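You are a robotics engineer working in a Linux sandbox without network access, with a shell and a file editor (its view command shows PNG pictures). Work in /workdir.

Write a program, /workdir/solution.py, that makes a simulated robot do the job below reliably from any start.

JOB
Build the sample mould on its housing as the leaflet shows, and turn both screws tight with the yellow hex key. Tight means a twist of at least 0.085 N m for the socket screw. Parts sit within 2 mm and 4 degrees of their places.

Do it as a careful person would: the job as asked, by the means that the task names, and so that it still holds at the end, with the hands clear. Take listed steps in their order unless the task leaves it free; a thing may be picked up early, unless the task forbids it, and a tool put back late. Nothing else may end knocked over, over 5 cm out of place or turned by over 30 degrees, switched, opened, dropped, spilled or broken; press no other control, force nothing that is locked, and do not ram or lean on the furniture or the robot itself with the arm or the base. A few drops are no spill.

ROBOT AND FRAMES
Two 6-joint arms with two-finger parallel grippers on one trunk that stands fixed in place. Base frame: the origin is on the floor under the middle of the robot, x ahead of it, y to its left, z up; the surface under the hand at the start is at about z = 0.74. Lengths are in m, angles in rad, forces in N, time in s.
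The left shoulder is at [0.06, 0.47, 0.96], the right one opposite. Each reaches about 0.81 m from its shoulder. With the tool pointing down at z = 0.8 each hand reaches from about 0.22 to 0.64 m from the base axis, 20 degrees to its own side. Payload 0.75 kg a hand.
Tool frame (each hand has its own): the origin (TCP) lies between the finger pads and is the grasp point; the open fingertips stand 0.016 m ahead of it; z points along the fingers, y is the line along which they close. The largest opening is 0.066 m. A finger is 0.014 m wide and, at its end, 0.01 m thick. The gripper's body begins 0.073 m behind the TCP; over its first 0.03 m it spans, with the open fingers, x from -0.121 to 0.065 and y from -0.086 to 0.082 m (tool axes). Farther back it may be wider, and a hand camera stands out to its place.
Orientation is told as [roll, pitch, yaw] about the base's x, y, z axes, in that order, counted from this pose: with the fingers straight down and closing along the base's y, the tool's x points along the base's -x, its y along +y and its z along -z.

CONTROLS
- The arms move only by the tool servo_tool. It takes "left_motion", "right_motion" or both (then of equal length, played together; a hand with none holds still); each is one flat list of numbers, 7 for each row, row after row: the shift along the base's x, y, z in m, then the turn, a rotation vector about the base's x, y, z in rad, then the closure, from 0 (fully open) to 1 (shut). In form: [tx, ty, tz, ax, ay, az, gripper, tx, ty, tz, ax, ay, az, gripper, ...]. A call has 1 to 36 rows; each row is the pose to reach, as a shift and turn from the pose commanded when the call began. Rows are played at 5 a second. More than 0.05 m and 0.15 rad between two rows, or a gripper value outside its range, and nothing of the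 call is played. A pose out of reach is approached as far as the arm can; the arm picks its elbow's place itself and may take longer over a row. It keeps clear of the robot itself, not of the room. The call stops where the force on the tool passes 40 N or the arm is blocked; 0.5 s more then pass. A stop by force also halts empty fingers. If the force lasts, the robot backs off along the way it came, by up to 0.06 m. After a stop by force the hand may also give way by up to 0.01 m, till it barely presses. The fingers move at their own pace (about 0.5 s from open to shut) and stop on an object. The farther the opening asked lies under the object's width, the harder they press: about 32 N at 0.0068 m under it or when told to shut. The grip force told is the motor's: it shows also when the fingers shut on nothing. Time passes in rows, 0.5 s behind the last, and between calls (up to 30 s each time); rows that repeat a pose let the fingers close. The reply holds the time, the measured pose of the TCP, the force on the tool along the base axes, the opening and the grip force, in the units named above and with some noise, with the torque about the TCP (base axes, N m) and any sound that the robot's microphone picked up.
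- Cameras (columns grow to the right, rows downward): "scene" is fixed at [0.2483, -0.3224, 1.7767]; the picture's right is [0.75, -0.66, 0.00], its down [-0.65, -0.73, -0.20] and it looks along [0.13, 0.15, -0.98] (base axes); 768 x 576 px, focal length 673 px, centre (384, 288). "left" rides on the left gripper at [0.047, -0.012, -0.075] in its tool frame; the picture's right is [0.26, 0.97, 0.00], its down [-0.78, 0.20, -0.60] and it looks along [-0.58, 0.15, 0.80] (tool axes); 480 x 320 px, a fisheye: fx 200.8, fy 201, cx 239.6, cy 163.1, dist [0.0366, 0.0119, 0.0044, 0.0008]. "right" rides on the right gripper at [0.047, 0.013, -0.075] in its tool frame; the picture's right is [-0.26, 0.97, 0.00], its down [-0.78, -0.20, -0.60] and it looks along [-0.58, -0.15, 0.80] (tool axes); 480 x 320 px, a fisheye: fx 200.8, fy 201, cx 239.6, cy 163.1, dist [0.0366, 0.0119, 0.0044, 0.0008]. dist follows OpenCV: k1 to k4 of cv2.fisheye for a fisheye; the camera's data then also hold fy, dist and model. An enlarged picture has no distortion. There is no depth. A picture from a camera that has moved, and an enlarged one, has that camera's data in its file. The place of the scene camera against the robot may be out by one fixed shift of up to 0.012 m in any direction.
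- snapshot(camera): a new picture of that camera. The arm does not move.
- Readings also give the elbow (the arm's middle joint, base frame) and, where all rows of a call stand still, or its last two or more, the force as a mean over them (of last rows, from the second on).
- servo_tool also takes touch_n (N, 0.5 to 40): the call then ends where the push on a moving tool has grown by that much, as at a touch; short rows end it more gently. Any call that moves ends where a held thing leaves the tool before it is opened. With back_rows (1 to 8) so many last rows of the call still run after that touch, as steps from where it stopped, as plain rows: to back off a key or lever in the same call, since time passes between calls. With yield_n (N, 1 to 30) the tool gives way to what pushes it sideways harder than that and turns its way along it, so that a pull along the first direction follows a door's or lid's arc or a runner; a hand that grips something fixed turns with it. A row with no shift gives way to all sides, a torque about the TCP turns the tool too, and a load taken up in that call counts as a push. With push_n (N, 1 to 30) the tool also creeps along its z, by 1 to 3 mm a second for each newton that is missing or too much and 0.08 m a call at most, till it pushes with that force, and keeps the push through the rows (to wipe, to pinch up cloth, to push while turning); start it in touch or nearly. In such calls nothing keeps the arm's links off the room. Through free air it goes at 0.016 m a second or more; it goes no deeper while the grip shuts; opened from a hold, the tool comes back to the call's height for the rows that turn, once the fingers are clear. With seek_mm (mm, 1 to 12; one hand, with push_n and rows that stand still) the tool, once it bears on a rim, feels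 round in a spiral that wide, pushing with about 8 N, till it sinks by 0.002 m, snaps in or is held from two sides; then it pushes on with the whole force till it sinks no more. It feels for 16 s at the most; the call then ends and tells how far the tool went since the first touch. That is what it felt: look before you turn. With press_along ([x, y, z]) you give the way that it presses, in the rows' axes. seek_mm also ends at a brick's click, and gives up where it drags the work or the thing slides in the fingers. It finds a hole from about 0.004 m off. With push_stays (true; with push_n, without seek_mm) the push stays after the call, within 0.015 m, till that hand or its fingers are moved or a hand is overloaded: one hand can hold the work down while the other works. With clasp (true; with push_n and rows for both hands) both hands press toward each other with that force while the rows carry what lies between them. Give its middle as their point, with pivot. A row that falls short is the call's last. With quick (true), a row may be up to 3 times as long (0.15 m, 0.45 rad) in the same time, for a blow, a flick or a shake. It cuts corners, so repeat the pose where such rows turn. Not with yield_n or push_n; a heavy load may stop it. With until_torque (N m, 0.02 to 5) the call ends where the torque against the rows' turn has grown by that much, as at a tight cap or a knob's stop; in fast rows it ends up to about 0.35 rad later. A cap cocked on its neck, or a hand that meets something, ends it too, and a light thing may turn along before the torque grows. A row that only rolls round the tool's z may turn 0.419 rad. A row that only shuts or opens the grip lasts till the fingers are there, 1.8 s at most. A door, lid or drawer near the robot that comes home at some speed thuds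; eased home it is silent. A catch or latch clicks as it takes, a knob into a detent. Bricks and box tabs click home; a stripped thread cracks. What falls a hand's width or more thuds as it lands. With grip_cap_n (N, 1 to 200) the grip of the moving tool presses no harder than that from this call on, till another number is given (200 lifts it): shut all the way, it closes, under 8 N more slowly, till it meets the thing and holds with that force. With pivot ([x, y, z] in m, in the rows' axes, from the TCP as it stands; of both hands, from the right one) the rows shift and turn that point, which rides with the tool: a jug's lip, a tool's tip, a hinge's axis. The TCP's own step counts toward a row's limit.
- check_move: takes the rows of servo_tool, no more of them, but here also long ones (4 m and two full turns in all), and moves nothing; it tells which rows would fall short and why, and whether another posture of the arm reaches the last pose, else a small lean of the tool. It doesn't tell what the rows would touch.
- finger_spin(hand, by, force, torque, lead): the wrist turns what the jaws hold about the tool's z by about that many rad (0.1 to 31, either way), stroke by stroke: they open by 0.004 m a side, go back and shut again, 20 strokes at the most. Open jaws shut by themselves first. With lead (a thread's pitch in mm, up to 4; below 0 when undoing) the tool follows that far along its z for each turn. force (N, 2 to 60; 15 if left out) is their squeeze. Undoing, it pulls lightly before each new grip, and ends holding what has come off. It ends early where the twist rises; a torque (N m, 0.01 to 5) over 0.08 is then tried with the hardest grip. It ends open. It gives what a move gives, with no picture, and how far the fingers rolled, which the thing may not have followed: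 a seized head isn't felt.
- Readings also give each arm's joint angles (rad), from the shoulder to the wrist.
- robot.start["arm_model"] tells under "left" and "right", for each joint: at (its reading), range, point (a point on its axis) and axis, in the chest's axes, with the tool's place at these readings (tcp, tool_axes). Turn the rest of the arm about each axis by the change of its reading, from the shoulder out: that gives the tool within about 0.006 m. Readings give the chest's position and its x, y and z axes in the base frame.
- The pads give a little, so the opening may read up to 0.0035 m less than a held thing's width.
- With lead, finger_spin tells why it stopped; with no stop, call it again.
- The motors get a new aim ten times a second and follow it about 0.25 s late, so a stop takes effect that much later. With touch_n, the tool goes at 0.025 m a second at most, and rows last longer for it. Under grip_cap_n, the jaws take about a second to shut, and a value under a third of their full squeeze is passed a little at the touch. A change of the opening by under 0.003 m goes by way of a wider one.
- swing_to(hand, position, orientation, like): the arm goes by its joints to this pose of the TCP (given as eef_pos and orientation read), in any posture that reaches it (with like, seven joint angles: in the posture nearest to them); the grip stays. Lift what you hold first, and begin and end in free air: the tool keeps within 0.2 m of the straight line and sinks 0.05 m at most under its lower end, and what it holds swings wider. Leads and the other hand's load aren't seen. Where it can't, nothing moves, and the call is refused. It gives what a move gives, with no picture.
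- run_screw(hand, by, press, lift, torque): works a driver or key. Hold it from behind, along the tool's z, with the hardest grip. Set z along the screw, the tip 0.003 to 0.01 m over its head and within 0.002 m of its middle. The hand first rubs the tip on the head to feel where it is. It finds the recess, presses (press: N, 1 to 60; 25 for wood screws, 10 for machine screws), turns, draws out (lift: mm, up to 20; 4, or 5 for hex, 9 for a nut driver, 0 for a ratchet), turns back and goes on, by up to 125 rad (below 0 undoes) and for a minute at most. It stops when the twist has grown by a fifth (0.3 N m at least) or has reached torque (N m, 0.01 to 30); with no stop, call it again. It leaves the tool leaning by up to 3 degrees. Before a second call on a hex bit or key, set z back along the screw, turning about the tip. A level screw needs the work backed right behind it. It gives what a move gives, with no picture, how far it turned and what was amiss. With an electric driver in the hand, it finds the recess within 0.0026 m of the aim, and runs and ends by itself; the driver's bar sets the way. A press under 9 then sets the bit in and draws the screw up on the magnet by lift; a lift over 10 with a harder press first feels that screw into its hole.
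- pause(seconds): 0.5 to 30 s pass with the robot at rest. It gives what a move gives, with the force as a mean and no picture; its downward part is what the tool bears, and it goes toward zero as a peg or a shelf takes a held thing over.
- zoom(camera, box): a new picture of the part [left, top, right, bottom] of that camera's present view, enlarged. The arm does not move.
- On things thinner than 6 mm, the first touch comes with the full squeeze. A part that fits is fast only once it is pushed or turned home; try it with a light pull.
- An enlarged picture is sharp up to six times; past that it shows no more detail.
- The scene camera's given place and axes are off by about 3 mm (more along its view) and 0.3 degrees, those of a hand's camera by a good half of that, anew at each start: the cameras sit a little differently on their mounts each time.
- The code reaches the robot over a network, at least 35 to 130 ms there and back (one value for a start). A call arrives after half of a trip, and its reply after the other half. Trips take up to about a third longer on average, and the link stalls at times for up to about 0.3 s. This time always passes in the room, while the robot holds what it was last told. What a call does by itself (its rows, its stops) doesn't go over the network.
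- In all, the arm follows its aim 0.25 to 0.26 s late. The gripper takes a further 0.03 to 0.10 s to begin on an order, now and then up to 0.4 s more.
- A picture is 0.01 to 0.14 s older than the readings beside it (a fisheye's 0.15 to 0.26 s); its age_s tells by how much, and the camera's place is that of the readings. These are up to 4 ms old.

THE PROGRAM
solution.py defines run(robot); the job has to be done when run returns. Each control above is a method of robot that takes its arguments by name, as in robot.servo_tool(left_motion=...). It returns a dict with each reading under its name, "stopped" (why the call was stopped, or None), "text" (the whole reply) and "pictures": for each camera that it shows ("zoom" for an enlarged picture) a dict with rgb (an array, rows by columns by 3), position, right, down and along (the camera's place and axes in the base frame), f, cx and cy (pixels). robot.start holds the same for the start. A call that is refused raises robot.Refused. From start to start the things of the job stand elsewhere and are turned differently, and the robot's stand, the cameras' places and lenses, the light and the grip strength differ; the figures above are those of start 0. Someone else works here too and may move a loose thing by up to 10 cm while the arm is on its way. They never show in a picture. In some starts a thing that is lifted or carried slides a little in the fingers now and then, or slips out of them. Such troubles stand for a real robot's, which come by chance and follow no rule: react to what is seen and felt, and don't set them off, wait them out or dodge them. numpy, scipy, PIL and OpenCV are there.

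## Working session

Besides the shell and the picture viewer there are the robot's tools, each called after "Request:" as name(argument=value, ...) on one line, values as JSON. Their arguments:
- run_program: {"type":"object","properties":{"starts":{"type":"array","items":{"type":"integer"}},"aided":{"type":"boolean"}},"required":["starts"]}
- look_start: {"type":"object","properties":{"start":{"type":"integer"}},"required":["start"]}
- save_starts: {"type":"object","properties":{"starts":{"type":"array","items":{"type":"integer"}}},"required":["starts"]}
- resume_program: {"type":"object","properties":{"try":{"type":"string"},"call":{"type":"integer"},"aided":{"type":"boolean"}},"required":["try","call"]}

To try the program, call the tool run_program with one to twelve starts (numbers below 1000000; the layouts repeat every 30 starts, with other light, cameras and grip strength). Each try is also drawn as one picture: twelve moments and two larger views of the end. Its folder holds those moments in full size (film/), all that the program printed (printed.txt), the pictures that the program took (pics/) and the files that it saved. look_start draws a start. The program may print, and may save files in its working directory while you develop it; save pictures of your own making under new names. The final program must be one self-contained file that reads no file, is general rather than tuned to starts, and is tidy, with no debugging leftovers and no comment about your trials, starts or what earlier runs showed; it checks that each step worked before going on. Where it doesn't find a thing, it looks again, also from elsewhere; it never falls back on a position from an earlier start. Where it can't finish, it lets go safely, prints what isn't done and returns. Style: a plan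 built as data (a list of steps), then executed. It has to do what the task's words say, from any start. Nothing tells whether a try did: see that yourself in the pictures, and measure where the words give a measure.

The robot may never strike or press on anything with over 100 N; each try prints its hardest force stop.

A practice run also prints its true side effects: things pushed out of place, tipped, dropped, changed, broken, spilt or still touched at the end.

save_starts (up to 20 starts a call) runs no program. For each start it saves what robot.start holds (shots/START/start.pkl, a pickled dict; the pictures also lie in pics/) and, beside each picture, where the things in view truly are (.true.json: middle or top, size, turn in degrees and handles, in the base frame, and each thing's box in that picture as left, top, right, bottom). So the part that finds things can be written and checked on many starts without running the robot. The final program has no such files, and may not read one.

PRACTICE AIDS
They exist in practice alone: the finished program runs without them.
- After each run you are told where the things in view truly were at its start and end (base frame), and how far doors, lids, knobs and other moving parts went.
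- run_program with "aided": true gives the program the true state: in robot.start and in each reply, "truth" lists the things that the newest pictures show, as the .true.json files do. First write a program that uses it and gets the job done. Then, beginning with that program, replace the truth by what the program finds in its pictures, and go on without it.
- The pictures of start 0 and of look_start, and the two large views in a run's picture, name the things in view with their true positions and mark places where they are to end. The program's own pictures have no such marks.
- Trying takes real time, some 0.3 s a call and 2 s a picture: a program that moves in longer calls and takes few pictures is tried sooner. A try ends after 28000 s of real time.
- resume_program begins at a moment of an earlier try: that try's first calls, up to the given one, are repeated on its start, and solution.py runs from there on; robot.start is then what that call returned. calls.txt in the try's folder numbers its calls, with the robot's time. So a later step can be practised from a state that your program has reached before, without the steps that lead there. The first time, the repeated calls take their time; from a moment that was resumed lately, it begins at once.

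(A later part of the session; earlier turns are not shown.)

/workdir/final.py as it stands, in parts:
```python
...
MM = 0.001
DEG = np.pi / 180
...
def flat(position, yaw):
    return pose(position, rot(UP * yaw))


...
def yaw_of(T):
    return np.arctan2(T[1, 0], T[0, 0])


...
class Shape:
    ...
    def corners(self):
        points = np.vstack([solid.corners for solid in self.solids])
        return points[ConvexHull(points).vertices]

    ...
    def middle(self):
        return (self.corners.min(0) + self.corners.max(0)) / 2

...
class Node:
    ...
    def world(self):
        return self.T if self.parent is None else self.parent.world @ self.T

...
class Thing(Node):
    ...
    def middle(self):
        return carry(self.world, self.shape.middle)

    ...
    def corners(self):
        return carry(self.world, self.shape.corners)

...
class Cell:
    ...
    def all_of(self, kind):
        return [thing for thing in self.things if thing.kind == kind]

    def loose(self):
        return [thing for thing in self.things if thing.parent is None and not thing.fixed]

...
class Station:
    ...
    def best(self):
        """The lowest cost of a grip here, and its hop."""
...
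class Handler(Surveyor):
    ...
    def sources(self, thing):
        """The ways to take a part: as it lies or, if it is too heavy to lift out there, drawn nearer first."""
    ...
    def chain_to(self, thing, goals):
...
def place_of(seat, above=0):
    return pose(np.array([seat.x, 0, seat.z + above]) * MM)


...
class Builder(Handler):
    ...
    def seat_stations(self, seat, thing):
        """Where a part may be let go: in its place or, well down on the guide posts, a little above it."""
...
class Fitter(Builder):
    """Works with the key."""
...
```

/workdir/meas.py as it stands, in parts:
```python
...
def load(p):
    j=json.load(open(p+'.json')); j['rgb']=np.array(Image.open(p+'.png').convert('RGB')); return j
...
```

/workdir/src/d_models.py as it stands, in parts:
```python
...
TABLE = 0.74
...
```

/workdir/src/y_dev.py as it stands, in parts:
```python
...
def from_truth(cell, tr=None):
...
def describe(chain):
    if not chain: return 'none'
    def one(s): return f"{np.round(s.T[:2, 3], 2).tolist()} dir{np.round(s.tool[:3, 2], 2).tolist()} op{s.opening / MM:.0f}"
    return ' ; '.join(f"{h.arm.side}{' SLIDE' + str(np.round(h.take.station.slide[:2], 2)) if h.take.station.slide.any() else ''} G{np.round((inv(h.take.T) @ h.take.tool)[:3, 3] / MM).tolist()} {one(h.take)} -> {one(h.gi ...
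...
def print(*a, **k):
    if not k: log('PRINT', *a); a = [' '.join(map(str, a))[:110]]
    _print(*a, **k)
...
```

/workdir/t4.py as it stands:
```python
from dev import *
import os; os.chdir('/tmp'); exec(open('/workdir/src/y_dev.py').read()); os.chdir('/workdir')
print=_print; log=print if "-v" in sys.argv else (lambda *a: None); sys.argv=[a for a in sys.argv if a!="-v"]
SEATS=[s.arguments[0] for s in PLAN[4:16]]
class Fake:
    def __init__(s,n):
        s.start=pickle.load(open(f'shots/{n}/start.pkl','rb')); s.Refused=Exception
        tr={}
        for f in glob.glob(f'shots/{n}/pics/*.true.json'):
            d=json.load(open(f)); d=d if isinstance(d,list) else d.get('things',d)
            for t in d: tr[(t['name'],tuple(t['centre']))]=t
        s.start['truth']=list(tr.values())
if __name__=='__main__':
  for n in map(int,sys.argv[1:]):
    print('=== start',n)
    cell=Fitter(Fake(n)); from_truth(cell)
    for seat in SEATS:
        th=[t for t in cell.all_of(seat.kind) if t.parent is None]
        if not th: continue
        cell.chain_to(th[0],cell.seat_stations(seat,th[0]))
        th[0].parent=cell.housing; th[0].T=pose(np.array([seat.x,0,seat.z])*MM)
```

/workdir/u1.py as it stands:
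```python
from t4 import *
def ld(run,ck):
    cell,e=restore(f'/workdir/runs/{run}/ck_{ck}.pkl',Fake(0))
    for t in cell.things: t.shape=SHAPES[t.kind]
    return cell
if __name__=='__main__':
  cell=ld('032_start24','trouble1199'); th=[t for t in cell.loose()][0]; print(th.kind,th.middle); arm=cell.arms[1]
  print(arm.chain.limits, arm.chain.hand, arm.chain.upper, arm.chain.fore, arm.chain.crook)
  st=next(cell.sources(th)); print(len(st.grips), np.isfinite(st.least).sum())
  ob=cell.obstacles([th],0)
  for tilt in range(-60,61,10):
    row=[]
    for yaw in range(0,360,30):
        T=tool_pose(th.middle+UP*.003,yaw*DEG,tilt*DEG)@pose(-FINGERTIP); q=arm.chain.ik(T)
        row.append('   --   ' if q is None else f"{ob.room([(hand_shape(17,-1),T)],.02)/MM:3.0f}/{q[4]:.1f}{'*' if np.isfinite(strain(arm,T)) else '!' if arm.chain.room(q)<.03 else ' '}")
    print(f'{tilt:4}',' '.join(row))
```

Request:
run_program(starts=[85,120,43,51,75], aided=false)

```text
start 85: the program ran to its end; ended at 1810 s after 1331 calls; force stops 0; side effects: none; picture: runs/036_start85/film.png
truly, at the start (base frame, m): ejector plate middle [0.271, 0.092, 0.745], turned 165.0 degrees; retainer plate middle [0.466, 0.135, 0.745], turned 90.0 degrees; core plate middle [0.593, 0.161, 0.75], turned 48.0 degrees; core insert middle [0.325, -0.2, 0.748], turned 29.0 degrees; cavity plate middle [0.478, -0.547, 0.75], turned 154.0 degrees; sprue bush middle [0.567, -0.325, 0.753], turned 89.0 degrees; ejector pin middle [0.28, 0.005, 0.78], turned -90.0 degrees; return spring middle [0.324, 0.186, 0.754], turned 153.0 degrees; ejector pin middle [0.28, -0.032, 0.78], turned -90.0 degrees; return spring middle [0.579, -0.157, 0.754], turned -32.0 degrees; socket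 screw middle [0.245, -0.319, 0.75], turned -51.0 degrees; socket screw middle [0.301, -0.566, 0.75], turned 42.0 degrees; t-handle hex key middle [0.37, -0.58, 0.796], turned -90.0 degrees; leaflet middle [0.723, -0.208, 0.873], turned -91.0 degrees
truly, at the end (base frame, m): ejector plate middle [0.45, -0.2, 0.761], turned -90.0 degrees; retainer plate middle [0.45, -0.2, 0.771], turned 90.0 degrees; core plate middle [0.45, -0.2, 0.816], turned -90.0 degrees; core insert middle [0.45, -0.2, 0.826], turned -90.0 degrees; cavity plate middle [0.45, -0.2, 0.836], turned -90.0 degrees; sprue bush middle [0.45, -0.2, 0.848], turned -88.0 degrees; ejector pin middle [0.45, -0.187, 0.796], turned -105.0 degrees; return spring middle [0.451, -0.162, 0.79], turned -176.0 degrees; ejector pin middle [0.45, -0.213, 0.796], turned 49.0 degrees; socket screw middle [0.45, -0.218, 0.85], turned -61.0 degrees
The mould is built and both screws are tight.

start 120: the program ran to its end; ended at 768 s after 593 calls; force stops 0; side effects: none; picture: runs/036_start120/film.png
truly, at the start (base frame, m): ejector plate middle [0.416, -0.101, 0.745], turned -173.0 degrees; retainer plate middle [0.592, 0.051, 0.745], turned -87.0 degrees; core plate middle [0.462, 0.029, 0.75], turned -102.0 degrees; core insert middle [0.384, -0.186, 0.748], turned -89.0 degrees; cavity plate middle [0.55, -0.375, 0.75], turned -91.0 degrees; sprue bush middle [0.357, -0.547, 0.753], turned -26.0 degrees; ejector pin middle [0.38, 0.055, 0.78], turned -90.0 degrees; return spring middle [0.657, -0.167, 0.754], turned 146.0 degrees; ejector pin middle [0.38, 0.018, 0.78], turned -90.0 degrees; return spring middle [0.405, -0.381, 0.754], turned 110.0 degrees; socket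 screw middle [0.295, -0.217, 0.75], turned -8.0 degrees; socket screw middle [0.315, -0.311, 0.75], turned 170.0 degrees; t-handle hex key middle [0.47, -0.53, 0.796], turned -90.0 degrees; leaflet middle [0.794, -0.253, 0.873], turned -91.0 degrees
truly, at the end (base frame, m): ejector plate middle [0.55, -0.15, 0.761], turned -90.0 degrees; retainer plate middle [0.55, -0.15, 0.771], turned -90.0 degrees; core plate middle [0.462, 0.029, 0.75], turned -102.0 degrees; core insert middle [0.384, -0.186, 0.748], turned -89.0 degrees; cavity plate middle [0.55, -0.375, 0.75], turned -91.0 degrees; sprue bush middle [0.357, -0.547, 0.753], turned -26.0 degrees; ejector pin middle [0.55, -0.137, 0.796], turned -106.0 degrees; return spring middle [0.657, -0.167, 0.754], turned 146.0 degrees; ejector pin middle [0.55, -0.163, 0.796], turned -121.0 degrees; return spring middle [0.55, -0.188, 0.79], turned 36.0 degrees; socket screw middle [0.295, -0.217, 0.75], turned -8.0 degrees; socket screw middle [0.315, -0.311, 0.75], turned 170.0 degrees; t-handle hex key middle [0.47, -0.53, 0.796], turned -90.0 degrees
Trouble at "mount the second return spring": no grip leads the spring to its place
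Trouble at "mount the second return spring": no grip leads the spring to its place
Trouble at "mount the second return spring": no grip leads the spring to its place
Trouble at "mount the second return spring": no grip leads the spring to its place
Trouble at "mount the second return spring": no grip leads the spring to its place
Trouble at "mount the second return spring": no grip leads the spring to its place
Trouble at "mount the second return spring": no grip leads the spring to its place
Trouble at "mount the second return spring": no grip leads the spring to its place
Not done: mount the second return spring; mount the core plate; set the core insert in; mount the cavity plate; set the sprue bush in; set the first screw in; set the second screw in; tighten the first screw; tighten the second screw; put the key back; take the hands away

start 43: the program ran to its end; ended at 1988 s after 1525 calls; force stops 0; side effects: none; picture: runs/036_start43/film.png
truly, at the start (base frame, m): ejector plate middle [0.336, 0.226, 0.745], turned -95.0 degrees; retainer plate middle [0.468, 0.239, 0.745], turned 65.0 degrees; core plate middle [0.568, 0.067, 0.75], turned 43.0 degrees; core insert middle [0.266, -0.136, 0.748], turned 144.0 degrees; cavity plate middle [0.361, -0.202, 0.75], turned -68.0 degrees; sprue bush middle [0.618, -0.237, 0.753], turned -64.0 degrees; ejector pin middle [0.33, 0.055, 0.78], turned -90.0 degrees; return spring middle [0.334, 0.217, 0.764], turned -135.0 degrees; ejector pin middle [0.33, 0.018, 0.78], turned -90.0 degrees; return spring middle [0.599, -0.159, 0.754], turned -139.0 degrees; socket screw middle [0.271, -0.446, 0.75], turned -26.0 degrees; socket screw middle [0.38, -0.301, 0.75], turned 152.0 degrees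; t-handle hex key middle [0.42, -0.53, 0.796], turned -90.0 degrees
truly, at the end (base frame, m): ejector plate middle [0.5, -0.15, 0.761], turned 90.0 degrees; retainer plate middle [0.5, -0.15, 0.771], turned -90.0 degrees; core plate middle [0.5, -0.15, 0.816], turned -90.0 degrees; core insert middle [0.5, -0.15, 0.826], turned 90.0 degrees; cavity plate middle [0.5, -0.15, 0.836], turned 89.0 degrees; sprue bush middle [0.5, -0.15, 0.848], turned -91.0 degrees; ejector pin middle [0.5, -0.137, 0.796], turned -79.0 degrees; return spring middle [0.5, -0.187, 0.79], turned -30.0 degrees; ejector pin middle [0.5, -0.163, 0.796], turned 147.0 degrees; socket screw middle [0.5, -0.132, 0.85], turned 82.0 degrees; socket screw middle [0.5, -0.168, 0.85], turned -106.0 degrees; t-handle hex key middle [0.421, -0.53, 0.796], turned -90.0 degrees
Trouble at "mount the core plate": the core plate is not where it was
The mould is built and both screws are tight.

start 51: the program ran to its end; ended at 1845 s after 1424 calls; force stops 0; side effects: none; picture: runs/036_start51/film.png
truly, at the start (base frame, m): ejector plate middle [0.473, 0.155, 0.745], turned -8.0 degrees; retainer plate middle [0.319, 0.226, 0.745], turned 28.0 degrees; core plate middle [0.48, 0.307, 0.75], turned 140.0 degrees; core insert middle [0.334, 0.017, 0.748], turned 76.0 degrees; cavity plate middle [0.521, -0.369, 0.75], turned -65.0 degrees; sprue bush middle [0.392, -0.159, 0.752], turned -175.0 degrees; ejector pin middle [0.28, 0.155, 0.78], turned -90.0 degrees; return spring middle [0.217, 0.008, 0.754], turned -13.0 degrees; ejector pin middle [0.28, 0.118, 0.78], turned -90.0 degrees; return spring middle [0.429, 0.156, 0.764], turned -137.0 degrees; socket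 screw middle [0.345, -0.02, 0.75], turned -16.0 degrees; socket screw middle [0.411, -0.229, 0.75], turned 30.0 degrees; leaflet middle [0.699, -0.022, 0.873], turned -104.0 degrees; t-handle hex key middle [0.37, -0.43, 0.796], turned -90.0 degrees
truly, at the end (base frame, m): ejector plate middle [0.45, -0.05, 0.761], turned -90.0 degrees; retainer plate middle [0.45, -0.05, 0.771], turned 90.0 degrees; core plate middle [0.45, -0.05, 0.816], turned 90.0 degrees; core insert middle [0.45, -0.05, 0.826], turned 90.0 degrees; cavity plate middle [0.45, -0.05, 0.836], turned 90.0 degrees; sprue bush middle [0.45, -0.05, 0.848], turned -90.0 degrees; ejector pin middle [0.45, -0.037, 0.796], turned 164.0 degrees; return spring middle [0.45, -0.087, 0.79], turned -103.0 degrees; ejector pin middle [0.45, -0.063, 0.796], turned 165.0 degrees; return spring middle [0.45, -0.013, 0.79], turned -136.0 degrees; socket screw middle [0.45, -0.032, 0.85], turned 46.0 degrees; socket screw middle [0.45, -0.068, 0.85], turned 68.0 degrees; t-handle hex key middle [0.371, -0.429, 0.796], turned -89.0 degrees
The mould is built and both screws are tight.

start 75: the program ran to its end; ended at 2181 s after 1724 calls; force stops 0; side effects: none; picture: runs/036_start75/film.png
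truly, at the start (base frame, m): ejector plate middle [0.331, 0.138, 0.745], turned -138.0 degrees; retainer plate middle [0.32, 0.306, 0.745], turned 39.0 degrees; core plate middle [0.477, 0.119, 0.75], turned -177.0 degrees; core insert middle [0.602, -0.268, 0.748], turned 30.0 degrees; cavity plate middle [0.555, -0.421, 0.75], turned -38.0 degrees; sprue bush middle [0.443, -0.129, 0.754], turned -50.0 degrees; ejector pin middle [0.33, 0.055, 0.78], turned -90.0 degrees; return spring middle [0.588, 0.104, 0.754], turned 179.0 degrees; ejector pin middle [0.33, 0.018, 0.78], turned -90.0 degrees; return spring middle [0.32, 0.274, 0.764], turned -69.0 degrees; socket screw middle [0.509, -0.296, 0.75], turned -136.0 degrees; socket screw middle [0.442, -0.274, 0.75], turned -106.0 degrees; t-handle hex key middle [0.42, -0.53, 0.796], turned -90.0 degrees
truly, at the end (base frame, m): ejector plate middle [0.5, -0.15, 0.761], turned -90.0 degrees; retainer plate middle [0.5, -0.15, 0.771], turned 90.0 degrees; core plate middle [0.5, -0.15, 0.816], turned 90.0 degrees; cavity plate middle [0.5, -0.15, 0.836], turned 89.0 degrees; sprue bush middle [0.5, -0.15, 0.848], turned 89.0 degrees; ejector pin middle [0.5, -0.137, 0.796], turned -58.0 degrees; return spring middle [0.5, -0.111, 0.79], turned -104.0 degrees; ejector pin middle [0.5, -0.163, 0.796], turned 134.0 degrees; return spring middle [0.501, -0.188, 0.79], turned -83.0 degrees; socket screw middle [0.5, -0.132, 0.85], turned -77.0 degrees; socket screw middle [0.5, -0.168, 0.85], turned -7.0 degrees
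Trouble at "mount the ejector plate": the ejector plate has left the right hand
Trouble at "tighten the second screw": the key has slid in the fingers
The mould is built and both screws are tight.
```

```bash
cd /workdir && ls runs/036_start120 && grep -n "log(\|self.state" solution.py; cat src/h_grips.py; ls runs | grep -E "start(0|30|60|90|120|900)$"
```

```text
calls.txt
film
film.png
pics
printed.txt
solution.py
945:        red, green, blue = np.moveaxis(np.log((self.coarse.smooth + 10) / (table + 10)), -1, 0)


# ---------------------------------------------------------------- choosing grips

# Two faces to press on: their heading, distance, half length and heights, and how low the fingertips may end.
Pinch = namedtuple('Pinch', 'turn width half heights lows')
Grip = namedtuple('Grip', 'T width cost')
Hop = namedtuple('Hop', 'arm width take give choice cost')
Stop = namedtuple('Stop', 'station T tool opening')

PINCHES = {
    'ejector plate': [Pinch(0, 50, 50, (0, 10), (2,))],
    'retainer plate': [Pinch(0, 50, 50, (0, 10), (2,))],
    'core plate': [Pinch(0, 50, 70, (0, 20), (4, 10))],
    'cavity plate': [Pinch(0, 50, 70, (0, 20), (4, 10))],
    'insert': [Pinch(0, 32, 23, (0, 16), (3, 9.5)), Pinch(90, 46, 16, (0, 16), (3,))],
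    'bush': [Pinch(0, 26, 27, (11.5, 19.2), (13,)), Pinch(90, 54, 13, (11.5, 19.2), (9, 13))],
    'pin': [Pinch(0, 6, 0, (5, 71), (14, 24, 34, 46))],
    'spring': [Pinch(0, 19.6, 0, (0, 29), (4, 11, 17))],
    'screw': [Pinch(0, 10, 0, (14, 20), (10, 12.5))],
    'key': [Pinch(90, 5.6, 0, (0, 84), (46, 54, 62))],
}
HANDLE_GRIPS = [Grip(tool_pose(UP * 0.096, 0, tilt * DEG) @ pose(-UP * 0.003), 0.016, 0) for tilt in range(0, 70, 5)]
PAD_POINTS = np.array([(x, 0, z) for x in range(-5, 8) for z in range(-5, 16)]) * MM
FINGERTIP = np.array([2, 0, 15]) * MM
HOP_COST = 5.0
HEAVY = ('core plate', 'cavity plate')
HEAVY_REACH = 0.635


@lru_cache(None)
def grips_of(kind):
    """The tool's poses against a part that hold it well, each with a cost."""
    grips, part = {}, Obstacles([(SHAPES[kind], np.eye(4))], -1)
    for pinch, tilt in product(PINCHES[kind], np.arange(-60, 91, 10) * DEG):
        offsets = (0, -4.5, 4.5) if kind == 'screw' else [x for x in (0, -12, 12, -24, 24) if abs(x) <= pinch.half / 2]
        for low, offset, depth in product(pinch.lows, offsets, (4,) if pinch.half else (11, 5, 1, -2)):
            tip = np.array([offset + depth * np.sin(tilt), 0, low + 7 * abs(np.sin(tilt)) + 1]) * MM
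            T = tool_pose(tip, 0, tilt) @ pose(-FINGERTIP)
            x, _, z = carry(T, PAD_POINTS).T / MM
            touch = (np.abs(x) <= max(pinch.half, 1)) & (z >= pinch.heights[0]) & (z <= pinch.heights[1])
            T = flat((0, 0, 0), pinch.turn * DEG) @ T
            hand = hand_shape(round(pinch.width) + 6, 1)
            if touch.sum() > 3 and part.room([(hand, T)], 0.003) > 0.0022:
                lever = np.hypot(x[touch].std(), z[touch].std())
                cost = (2.5 / lever) ** 2 + (x[touch].mean() / 12) ** 2 + (low / 40) ** 2 * (kind == 'pin')
                cost += (kind == 'screw') * abs(offset) * 0.6
                grips[tuple(np.round(T / (2 * MM)).ravel())] = Grip(T, pinch.width * MM, cost)
    return list(grips.values())


@lru_cache(None)
def snatches_of(kind):
    """More grips, for a part that has tumbled: from either side, and also across two of its edges."""
    grips, pinch = list(grips_of(kind)), PINCHES[kind][0]
    middle, thickness = np.mean(pinch.heights), np.ptp(pinch.heights)
    part = Obstacles([(SHAPES[kind], np.eye(4))], -1)
    for roll, tilt, offset, depth in product(np.array([-30, -15, 15, 30]) * DEG, (-40, -20, 0, 20, 40), (-0.5, 0, 0.5), (3, 7)):
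        width = pinch.width * np.cos(roll) + thickness * abs(np.sin(roll))
        low = middle - abs(pinch.width * abs(np.sin(roll)) - thickness * np.cos(roll)) / 2 - depth
        T = tool_pose(np.array([offset * pinch.half, 0, low + 3 * abs(np.sin(tilt * DEG))]) * MM, 0, tilt * DEG)
        T = turned(T @ pose(-FINGERTIP), (roll, 0, 0), UP * middle * MM)
        if part.room([(hand_shape(round(width) + 6, 1), T)], 0.003) > 0.002:
            grips.append(Grip(T, width * MM, 2 + 8 * abs(roll) + 6 / depth + (offset * pinch.half / 15) ** 2))
    return grips + [grip._replace(T=flip_of(kind) @ grip.T) for grip in grips]


def rakes_at(thing, bearing, opening):
    """The tool's poses against a part with both fingertips behind its top, on the side of this bearing."""
    rakes, part, hand = [], Obstacles([(thing.shape, thing.world)], -1), hand_shape(opening, 1)
    top = thing.corners[:, 2].max()
    crest = thing.corners[thing.corners[:, 2] > top - 0.015].mean(0)
    for yaw, tilt in product((0, np.pi), np.arange(-40, 51, 10) * DEG):
        T = tool_pose(crest, bearing + yaw, tilt)
        T[2, 3] += top - 7 * MM - carry(T, hand.solids[1].corners)[:, 2].min()
        while (lack := 0.003 - part.room([(hand, T)], 0.003)) > 0:
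            T = shifted(T, heading(bearing) * max(lack, MM))
        rakes.append(Grip(inv(thing.world) @ T, opening * MM, 2 * tilt ** 2))
    return rakes


@lru_cache(None)
def tugs_of(kind, end, skew):
    """Grips at one end of a plate, and askew to it: the plate turns square to the fingers as they shut."""
    pinch, part, tugs = PINCHES[kind][0], Obstacles([(SHAPES[kind], np.eye(4))], -1), []
    for inset, yaw, tilt in product((12, 20, 30), (0, np.pi), np.arange(-60, 61, 10) * DEG):
        tip = np.array([end * (pinch.half - inset), 0, pinch.lows[0] + 7 * abs(np.sin(tilt)) + 1]) * MM
        T = tool_pose(tip, yaw + skew, tilt) @ pose(-FINGERTIP)
        if part.room([(hand_shape(round(WIDEST / MM), 1), T)], 0.003) > 0.0025:
            tugs.append(Grip(T, WIDEST - 8 * MM, 12 / inset))
    return tugs


def spun(T, count, first=0.0):
    """This pose, turned about its z to so many headings."""
    return T @ np.array([flat((0, 0, 0), first + 2 * np.pi * k / count) for k in range(count)])


def twins_of(kind, T):
    """The poses in which a part looks as it does in this one. A round one that lies gets a level y axis."""
    if kind not in ROUND:
        return spun(T, 2)
    twins = spun(T, 24, np.arctan2(T[2, 1], T[2, 0]) if abs(T[2, 2]) < 0.95 else 0)
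    return np.vstack([twins, twins @ turned(np.eye(4), (0, np.pi, 0), SHAPES[kind].middle)]) if kind == 'spring' else twins


def strain(arm, tools):
    """How awkward these poses of the tool are for the arm; infinite where it can't take them."""
    q = arm.chain.postures(nudged(np.eye(4), -np.r_[arm.errors[6:9], 0, 0, 0]) @ tools)
    reach = (arm.chain.upper + arm.chain.fore) * np.cos((q[..., 2] - arm.chain.crook) / 2)
    room = arm.chain.room(q - arm.errors[:6])
    cost = (np.maximum(reach - 0.52, 0) / 0.035) ** 2 + (np.maximum(0.7 - q[..., 4], 0) / 0.2) ** 2
    cost += (np.maximum(0.4 - room, 0) / 0.2) ** 2 + 6 * (room < 0.1) + (1 + tools[..., 2, 2]) * 1.5
    for T in arm.mishaps:
        alike = (tools[..., :3, :3] * T[:3, :3]).sum((-1, -2)) > 2.85
        cost += 2.0 * (alike & (np.linalg.norm(tools[..., :2, 3] - T[:2, 3], axis=-1) < 0.04))
    return np.where((reach < 0.598) & (room > 0.03) & (q[..., 4] > 0.2), cost, np.inf)


class Station:
    """A pose in which a part is taken or put, and what each grip of each arm costs there.

    The costs are hopeful at first; check() adds what the things round about have to say.
    The hand may slide along the table before it lifts. Unless poses are given, any twin of the pose will do.
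    """

    def __init__(self, arms, kind, T, obstacles, lift, spares=(14, 7), extra=0.0, weight=1, lifted=True,
                 slide=0 * UP, grips=None, poses=None):
        self.arms, self.grips, self.T, self.shape = arms, grips or grips_of(kind), T, SHAPES[kind]
        self.obstacles, self.lift, self.spares, self.slide = obstacles, lift, spares, slide
        self.poses = twins_of(kind, T) if poses is None else poses
        self.tools = self.poses[:, None] @ np.array([grip.T for grip in self.grips])
        solids = hand_shape(min(66, round(PINCHES[kind][0].width) + spares[-1]), 1).solids
        fingers, body = (self.tools[..., 2, :3] @ np.vstack([solid.corners for solid in part]).T
                         + self.tools[..., 2, 3:] - TABLE for part in (solids[:4], solids[4:]))
        above = (fingers.min(-1) > 0.8 * MM) & (body.min(-1) > 8 * MM)
        self.cost = np.full((2,) + above.shape, np.inf)
        for cost, arm in zip(self.cost, arms):
            low = self.tools[above]
            out = np.linalg.norm((low[:, :3, 3] + slide - arm.chain.shoulder)[:, :2], axis=1)
            heavy = np.where(lifted & (kind in HEAVY) & (out > HEAVY_REACH), np.inf, 0)
            cost[above] = extra + heavy + weight * np.maximum(strain(arm, low), strain(arm, pose(UP * lift) @ low))
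        self.least = self.cost.min(1).ravel()
        self.stops = {}

    def room(self, arm, tool, opening, slide):
        hand, room = hand_shape(round(opening / MM), arm.sign), 0.006
        for begin, way in ((0 * UP, slide), (slide, UP * self.lift)):
            for share in np.linspace(0, 1, int(norm(way) / 0.016) + 2) if way.any() else ():
                room = self.obstacles.room([(hand, shifted(tool, begin + share * way))], room)
                if room < 1.2 * MM:
                    return room
        return room

    def check(self, choice):
        """The best way to take this arm and grip here, or None if the check has changed its cost."""
        side, g = divmod(choice, len(self.grips))
        index = side, self.cost[side, :, g].argmin(), g
        if index in self.stops:
            return self.stops[index]
        arm, tool, width = self.arms[side], self.tools[index[1:]], self.grips[g].width
        q, options = arm.joints_for(tool), [(np.inf, 0)]
        shut, hand = self.room(arm, tool, width - MM, self.slide), hand_shape(round(width / MM) + 8, arm.sign)
        rises = Obstacles([(self.shape, self.T)], 0).room([(hand, shifted(tool, UP * self.lift * k)) for k in (0.4, 1)], MM) > 0
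        if shut > 1.2 * MM and rises and q is not None and self.obstacles.room(arm.bodies(q)[1:3], 0.01) >= 0.01:
            for k, spare in enumerate(self.spares):
                opening = min(WIDEST, width + spare * MM)
                room = min(shut, self.room(arm, tool, opening, 0 * UP))
                options.append((1.5 * k + ((0.006 - room) / 0.003) ** 2 if room > 1.2 * MM else np.inf, opening))
        cost, opening = min(options)
        self.cost[index] += cost
        self.least = self.cost.min(1).ravel()
        self.stops[index] = Stop(self, self.poses[index[1]], tool, opening)
        return None

    def stop_for(self, choice):
        """The checked way to take this arm and grip here, or None if there is none."""
        stop = None
        while stop is None and np.isfinite(self.least[choice]):
            stop = self.check(choice)
        return stop

    def best(self):
        """The lowest cost of a grip here, and its hop."""
        while True:
            costs = self.least + np.tile([grip.cost for grip in self.grips], 2)
            choice = costs.argmin()
            if costs[choice] == np.inf:
                return np.inf, None
            stop = self.check(choice)
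            if stop:
                return costs[choice], self.hop(choice, stop, stop, costs[choice])

    def hop(self, choice, take, give, cost):
        side, g = divmod(choice, len(self.grips))
        return Hop(self.arms[side], self.grips[g].width, take, give, choice, cost)


def cheapest_chain(source, relays, goals, limit=60.0):
    """The cheapest hops from the source to a goal, by way of two relays at most; None if there are none."""
    stations = relays + goals
    gripping = np.tile([grip.cost for grip in source.grips], 2) + HOP_COST
    for _ in range(4000):
        least = np.array([station.least for station in stations])
        holding, layers, best = source.least + gripping, [], (limit, None, None)
        for hop in range(3 if relays else 1):
            choices = (holding + least).argmin(1)
            arrived = (holding + least).min(1)
            goal = len(relays) + arrived[len(relays):].argmin()
            best = min(best, (arrived[goal], hop, goal), key=lambda option: option[0])
            leaving = (arrived[:, None] + least + gripping)[:max(len(relays), 1)]
            layers.append((choices, leaving.argmin(0)))
            holding = leaving.min(0)
        cost, last, end = best
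        if last is None:
            return None
        chain = []
        for hop in range(last, -1, -1):
            choice = layers[hop][0][end]
            begin = layers[hop - 1][1][choice] if hop else None
            take, give = (stations[begin] if hop else source).check(choice), stations[end].check(choice)
            chain.insert(0, source.hop(choice, take, give, cost))
            end = begin
        if all(hop.take and hop.give for hop in chain):
            return chain
    return None
002_start0
003_start0
004_start0
005_start0
006_start0
006_start30
006_start60
007_start0
007_start60
008_start0
009_start0
010_start0
011_start0
012_start0
020_start0
027_start30
036_start120
```

View /workdir/runs/036_start120/film.png

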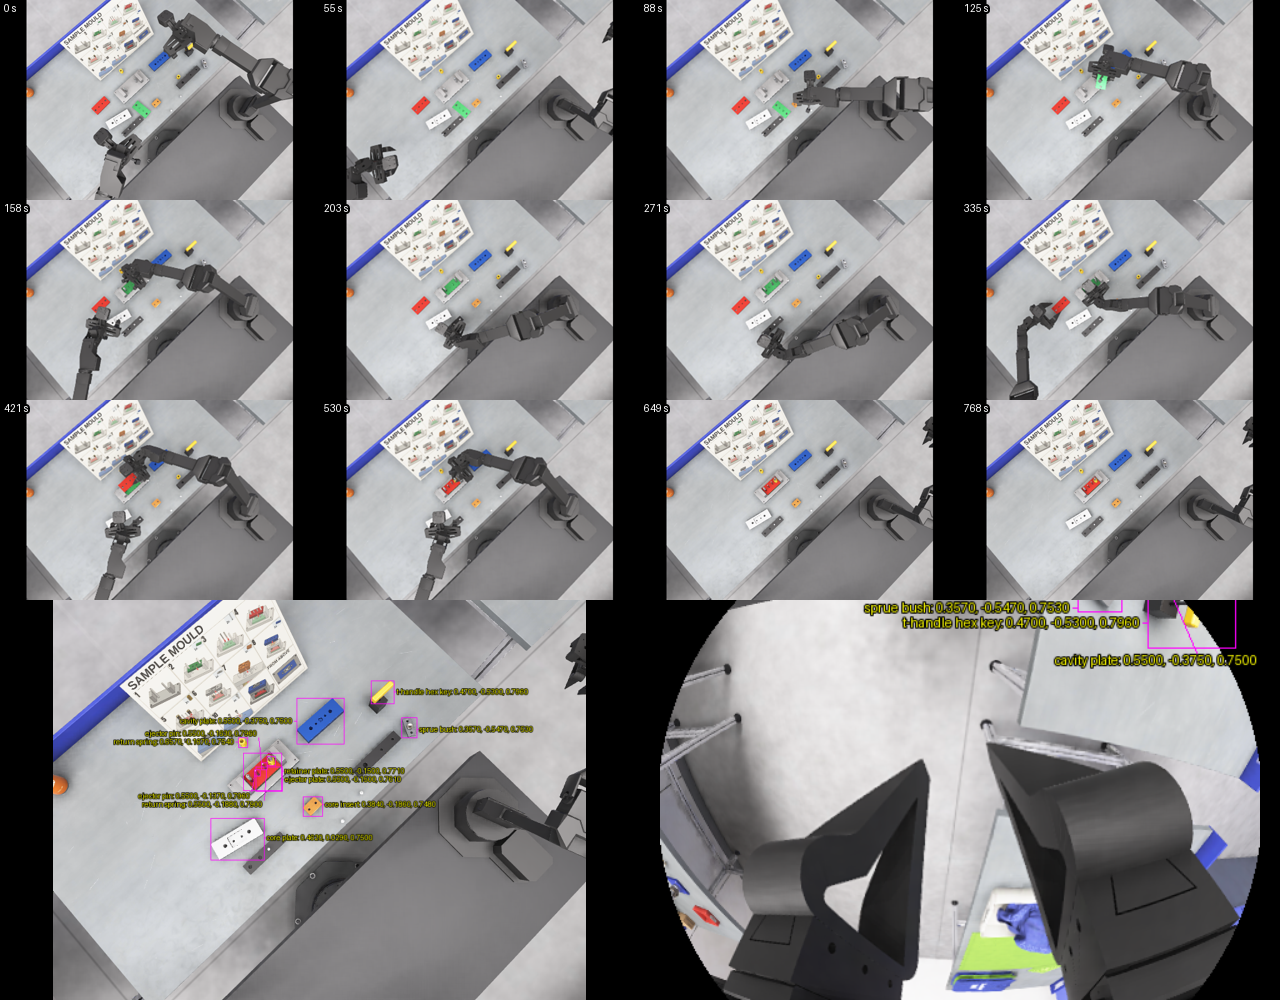

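```bash
cd /workdir && sed -n '430,480p' runs/036_start120/calls.txt | cut -c1-150; grep -n "leaflet" src/*.py | cut -c1-200; grep -n "def leaflet" -A16 src/d_models.py; cat t7.py; grep -h "chain spring" runs/027_start30/log.txt runs/020_start0/log.txt | cut -c1-260; python3 - <<'E'
import json,glob
for f in glob.glob('/workdir/shots/0/pics/*scene*.true.json'):
    d=json.load(open(f)); d=d if isinstance(d,list) else d.get('things',d)
    for t in d:
        if t['name'] in('leaflet','return spring'): print(t)
E
```

```text
430 529.8 s swing_to
431 532.0 s servo_tool
432 532.9 s swing_to
433 533.7 s swing_to
434 534.5 s swing_to
435 535.4 s swing_to
436 536.2 s swing_to
437 537.0 s swing_to
438 537.8 s swing_to
439 537.9 s zoom
440 538.0 s zoom
441 538.1 s zoom
442 551.3 s servo_tool
443 552.9 s servo_tool
444 553.8 s swing_to
445 553.9 s zoom
446 565.2 s servo_tool
447 565.3 s snapshot
448 565.4 s zoom
449 565.5 s zoom
450 565.6 s zoom
451 565.7 s zoom
452 565.9 s zoom
453 566.0 s zoom
454 566.1 s zoom
455 566.2 s zoom
456 566.3 s zoom
457 566.4 s zoom
458 566.5 s zoom
459 566.6 s zoom
460 566.8 s zoom
461 566.9 s zoom
462 567.0 s zoom
463 567.1 s zoom
464 582.5 s servo_tool
465 583.3 s swing_to
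466 583.4 s zoom
467 593.7 s servo_tool
468 593.8 s snapshot
469 593.9 s zoom
470 594.0 s zoom
471 594.1 s zoom
472 594.2 s zoom
473 594.3 s zoom
474 594.5 s zoom
475 594.5 s zoom
476 594.7 s zoom
477 594.8 s zoom
478 594.9 s zoom
479 595.0 s zoom
480 595.1 s zoom
src/d_models.py:68:def leaflet_shape():
src/d_models.py:94:    'leaflet': leaflet_shape(),
src/e_search.py:8:    'leaflet': Sort(1, 'white', 1, False), 'housing': Sort(1, 'grey', 2, False), 'pin rack': Sort(1, 'dark', 1, False),
src/e_search.py:15:FURNITURE = ('leaflet', 'housing', 'pin rack', 'screw rack', 'key stand')
src/e_search.py:181:        unprinted = 1 - self.cover([(t.shape, t.world) for t in known if t.kind == 'leaflet'], 0.02)
src/e_search.py:200:                if kind == 'leaflet' and probe.T[0, 1] < 0.7:
src/e_search.py:220:        if probe.kind == 'leaflet':
src/g_cell.py:238:        return [thing for thing in self.things if thing.kind != 'leaflet']
src/g_survey.py:91:        for thing in [t for t in self.things if t.kind == 'leaflet' or t.parent is None and not t.fixed]:
src/y_dev.py:61:    cell.add('leaflet', flat(o + [.46, -.205, 0], -90 * DEG), spread_of(1, 1)).fixed = True
68:def leaflet_shape():
69-    def on_page(across, up):
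70-        return across, -97 + 0.5 * up, 1 + 0.866 * up
71-
72-    shape = Shape(20).outline([on_page(-208.5, 3), on_page(208.5, 3), on_page(208.5, 302), on_page(-208.5, 302)])
73-    for across in (-199.5, -100, 0, 100, 199.5):
74-        shape.outline([on_page(across, 10), on_page(across, 271)], closed=False)
75-    for up in (10, 97, 184, 271):
76-        shape.outline([on_page(-199.5, up), on_page(199.5, up)], closed=False)
77-    return shape.solid([corner for x in (-210, 210) for corner in (on_page(x, 0), on_page(x, 305), (x, 97, 0))])
78-
79-
80-SHAPES = {
81-    'ejector plate': plate_shape(50, 10, [(38, 11)], [(13, 11)]),
82-    'retainer plate': plate_shape(50, 10, [(38, 11), (13, 7)]),
83-    'core plate': core_plate_shape(),
84-    'cavity plate': plate_shape(70, 20, [(38, 11)], [(18, 6.5), (0, 13)]),
from t4 import *
for n in map(int,sys.argv[1:]):
    cell=Fitter(Fake(n)); from_truth(cell); out=[]
    if n==16: cell.things=[t for t in cell.things if t.kind!='pin']
    for seat in SEATS:
        th=[t for t in cell.all_of(seat.kind) if t.parent is None]
        if not th: continue
        t0=time.process_time()
        c=cell.chain_to(th[0],cell.seat_stations(seat,th[0])); pre=''
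        if not c and 'plate' in seat.kind:
            h,end=cell.best_shove(th[0])
            if h:
                pre=('tug' if h.take.opening>h.width+MM else 'push')+f'{norm(h.take.station.slide)*100:.0f}cm{(yaw_of(end)-yaw_of(th[0].world))/DEG:.0f} '; th[0].T=end; c=cell.chain_to(th[0],cell.seat_stations(seat,th[0]))
        out.append(seat.kind[:3]+':'+pre+('NONE' if not c else ''.join(h.arm.side[0] for h in c)+('S' if c[0].take.station.slide.any() else '')+f'{np.arccos(-c[-1].give.tool[2,2])/DEG:.0f}/{c[0].cost:.0f}'+'^'*int(((c[-1].give.station.T[2,3]-TABLE)/MM-seat.z+1)/8)))
        th[0].parent=cell.housing; th[0].T=place_of(seat)
    print(n,np.round(cell.housing.middle[:2],2),' '.join(out),flush=True)
{'name': 'return spring', 'centre': [0.657, -0.167, 0.754], 'size': [0.02, 0.02, 0.029], 'yaw': 146.0, 'tilt': 0, 'foot_top_z': [0.74, 0.769], 'box': [503, 178, 518, 195]}
{'name': 'return spring', 'centre': [0.405, -0.381, 0.754], 'size': [0.02, 0.02, 0.029], 'yaw': 110.0, 'tilt': 0, 'foot_top_z': [0.74, 0.769]}
```

```bash
cd /workdir && cat > u24.py <<'E'
from u1 import *
print([os.path.basename(f) for f in glob.glob('runs/027_start30/ck_*')])
cell=ld('027_start30','8')
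for t in cell.things: print(t.kind,np.round(t.middle,3),np.round(t.world[:3,3],3),round(yaw_of(t.world)/DEG),t.parent is not None)
for a in cell.arms: print(np.round(a.errors[:6]/DEG,1),np.round(a.errors[6:9]/MM,1),a.chain.shoulder)
th=[t for t in cell.loose() if t.kind=='spring'][0]
src=next(cell.sources(th)); print(np.isfinite(src.least).sum(), np.sort(src.least)[:8]); print(src.best()[0])
c=cell.chain_to(th,cell.seat_stations(SEATS[5],th)); print(describe(c), c and c[0].cost)
E
OMP_NUM_THREADS=1 python3 u24.py
```

```text
[]Traceback (most recent call last):
  File "/workdir/u24.py", line 3, in <module>
    cell=ld('027_start30','8')
  File "/workdir/u1.py", line 3, in ld
    cell,e=restore(f'/workdir/runs/{run}/ck_{ck}.pkl',Fake(0))
           ~~~~~~~^^^^^^^^^^^^^^^^^^^^^^^^^^^^^^^^^^^^^^^^^^^^
  File "<string>", line 83, in restore
FileNotFoundError: [Errno 2] No such file or directory: '/workdir/runs/027_start30/ck_8.pkl'
```

```bash
cd /workdir && cat > u24.py <<'E'
from u1 import *
def build(leaf=(0.794,-0.253),yaw=-91,shift=(0,0,0),spring=(0.657,-0.167)):
    cell=Fitter(Fake(0)); from_truth(cell)
    L=cell.all_of('leaflet')[0]; L.T=flat((*leaf,TABLE),yaw*DEG)
    for seat in SEATS[:5]:
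        th=min((t for t in cell.all_of(seat.kind) if t.parent is None),key=lambda t:t.middle[0]); th.parent=cell.housing; th.T=place_of(seat)
    for a in cell.arms: a.errors[6:9]=np.array(shift)*MM
    th=[t for t in cell.loose() if t.kind=='spring'][0]; th.T=flat((*spring,TABLE),0)
    return cell,th
if __name__=='__main__':
  for kw in (dict(),dict(leaf=(0.84,-.355)),dict(leaf=(0.789,-0.253)),dict(leaf=(0.784,-0.253)),dict(shift=(-6,0,0)),dict(shift=(6,0,0))):
    cell,th=build(**kw); L=cell.all_of('leaflet')[0]
    src=next(cell.sources(th)); n=np.isfinite(src.least).sum(); b,h=src.best()
    t0=time.time(); c=cell.chain_to(th,cell.seat_stations(SEATS[5],th))
    print(kw,np.round(L.middle,3),np.round(L.corners.min(0),3),n,round(b,1),describe(c), c and round(c[0].cost,1),f'{time.time()-t0:.0f}s',flush=True)
E
OMP_NUM_THREADS=1 timeout 200 python3 u24.py; ls runs/036_start120/pics | sed -n '1,4p'; ls runs/036_start120/pics | wc -l; python3 - <<'E'
run='036_start120'; import os
c=[int(l.split()[0]) for l in open(f'/workdir/runs/{run}/calls.txt') if 'zoom' in l or 'snapshot' in l]; p=sorted(int(f.split('_')[0]) for f in os.listdir(f'/workdir/runs/{run}/pics') if f.endswith('png') and f[:4]!='000_'); P=dict(zip(c,p)); print(len(c),len(p),P.get(445),P.get(466))
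E
sed -n 1,66p src/d_models.py | grep -n "def hand_shape" -A3; grep -n "def hand_shape" -A26 src/d_models.py
```

```text
{} [ 0.794 -0.253  0.873] [ 0.693 -0.465  0.74 ] 62 14.5 right G[11.0, 0.0, 33.0] [0.66, -0.17] dir[0.17, 0.62, -0.77] op34 -> [0.55, -0.19] dir[-0.0, 0.64, -0.77] op27 24.3 3s
{'leaf': (0.84, -0.355)} [ 0.84  -0.355  0.873] [ 0.739 -0.567  0.74 ] 62 14.5 right G[11.0, 0.0, 33.0] [0.66, -0.17] dir[0.17, 0.62, -0.77] op34 -> [0.55, -0.19] dir[-0.0, 0.64, -0.77] op27 24.3 3s
{'leaf': (0.789, -0.253)} [ 0.789 -0.253  0.873] [ 0.688 -0.465  0.74 ] 62 14.5 right G[11.0, 0.0, 33.0] [0.66, -0.17] dir[0.17, 0.62, -0.77] op34 -> [0.55, -0.19] dir[-0.0, 0.64, -0.77] op27 24.3 3s
{'leaf': (0.784, -0.253)} [ 0.784 -0.253  0.873] [ 0.683 -0.465  0.74 ] 62 14.5 right G[11.0, 0.0, 33.0] [0.66, -0.17] dir[0.17, 0.62, -0.77] op34 -> [0.55, -0.19] dir[-0.0, 0.64, -0.77] op27 24.3 3s
{'shift': (-6, 0, 0)} [ 0.794 -0.253  0.873] [ 0.693 -0.465  0.74 ] 61 16.7 right G[-12.0, 0.0, 35.0] [0.66, -0.17] dir[0.2, 0.74, -0.64] op34 -> [0.55, -0.19] dir[0.0, 0.77, -0.64] op27 29.0 3s
{'shift': (6, 0, 0)} [ 0.794 -0.253  0.873] [ 0.693 -0.465  0.74 ] 75 13.1 right G[8.0, 0.0, 33.0] [0.66, -0.17] dir[0.17, 0.62, -0.77] op34 -> [0.55, -0.19] dir[-0.0, 0.64, -0.77] op27 22.4 4s
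000_left.json
000_left.png
000_right.json
000_right.png
430
212 212 482 504
114:def hand_shape(opening, camera_side, padded=True):
115-    """The gripper at this opening. The fingers fill more room than the pictures show."""
116-    shape = Shape(5)
117-    for side in (-1, 1):
118-        shape.solid([(x, side * (opening / 2 + y), z) for z, back, front, inner, outer in FINGER_SECTIONS
119-                     for x in (back, front) for y in (inner, outer)])
120-        if padded:
121-            shape.solid((box_corners(*PAD) + [0, opening / 2, 0]) * [1, side, 1])
122-    for block in HAND_BLOCKS:
123-        shape.solid(box_corners(*block))
124-    return shape.solid(box_corners((22, 65), (-14 * camera_side - 12, -14 * camera_side + 12), (-95, -71)))
125-
126-
127-def fingertip_shape(opening):
128-    shape = Shape()
129-    for side, edge in product((-1, 1), FINGER_EDGES):
130-        shape.outline((np.array(edge) + [0, opening / 2, 0]) * [1, side, 1], closed=False)
131-    return shape
132-
133-
134-PLATFORM = Shape(30).solid(box_corners((-300, 180), (-610, 610), (700, 846)))
135-LINK_SHAPE = Shape(30).solid(box_corners((-45, 45), (-45, 45), (-20, 300)))
```

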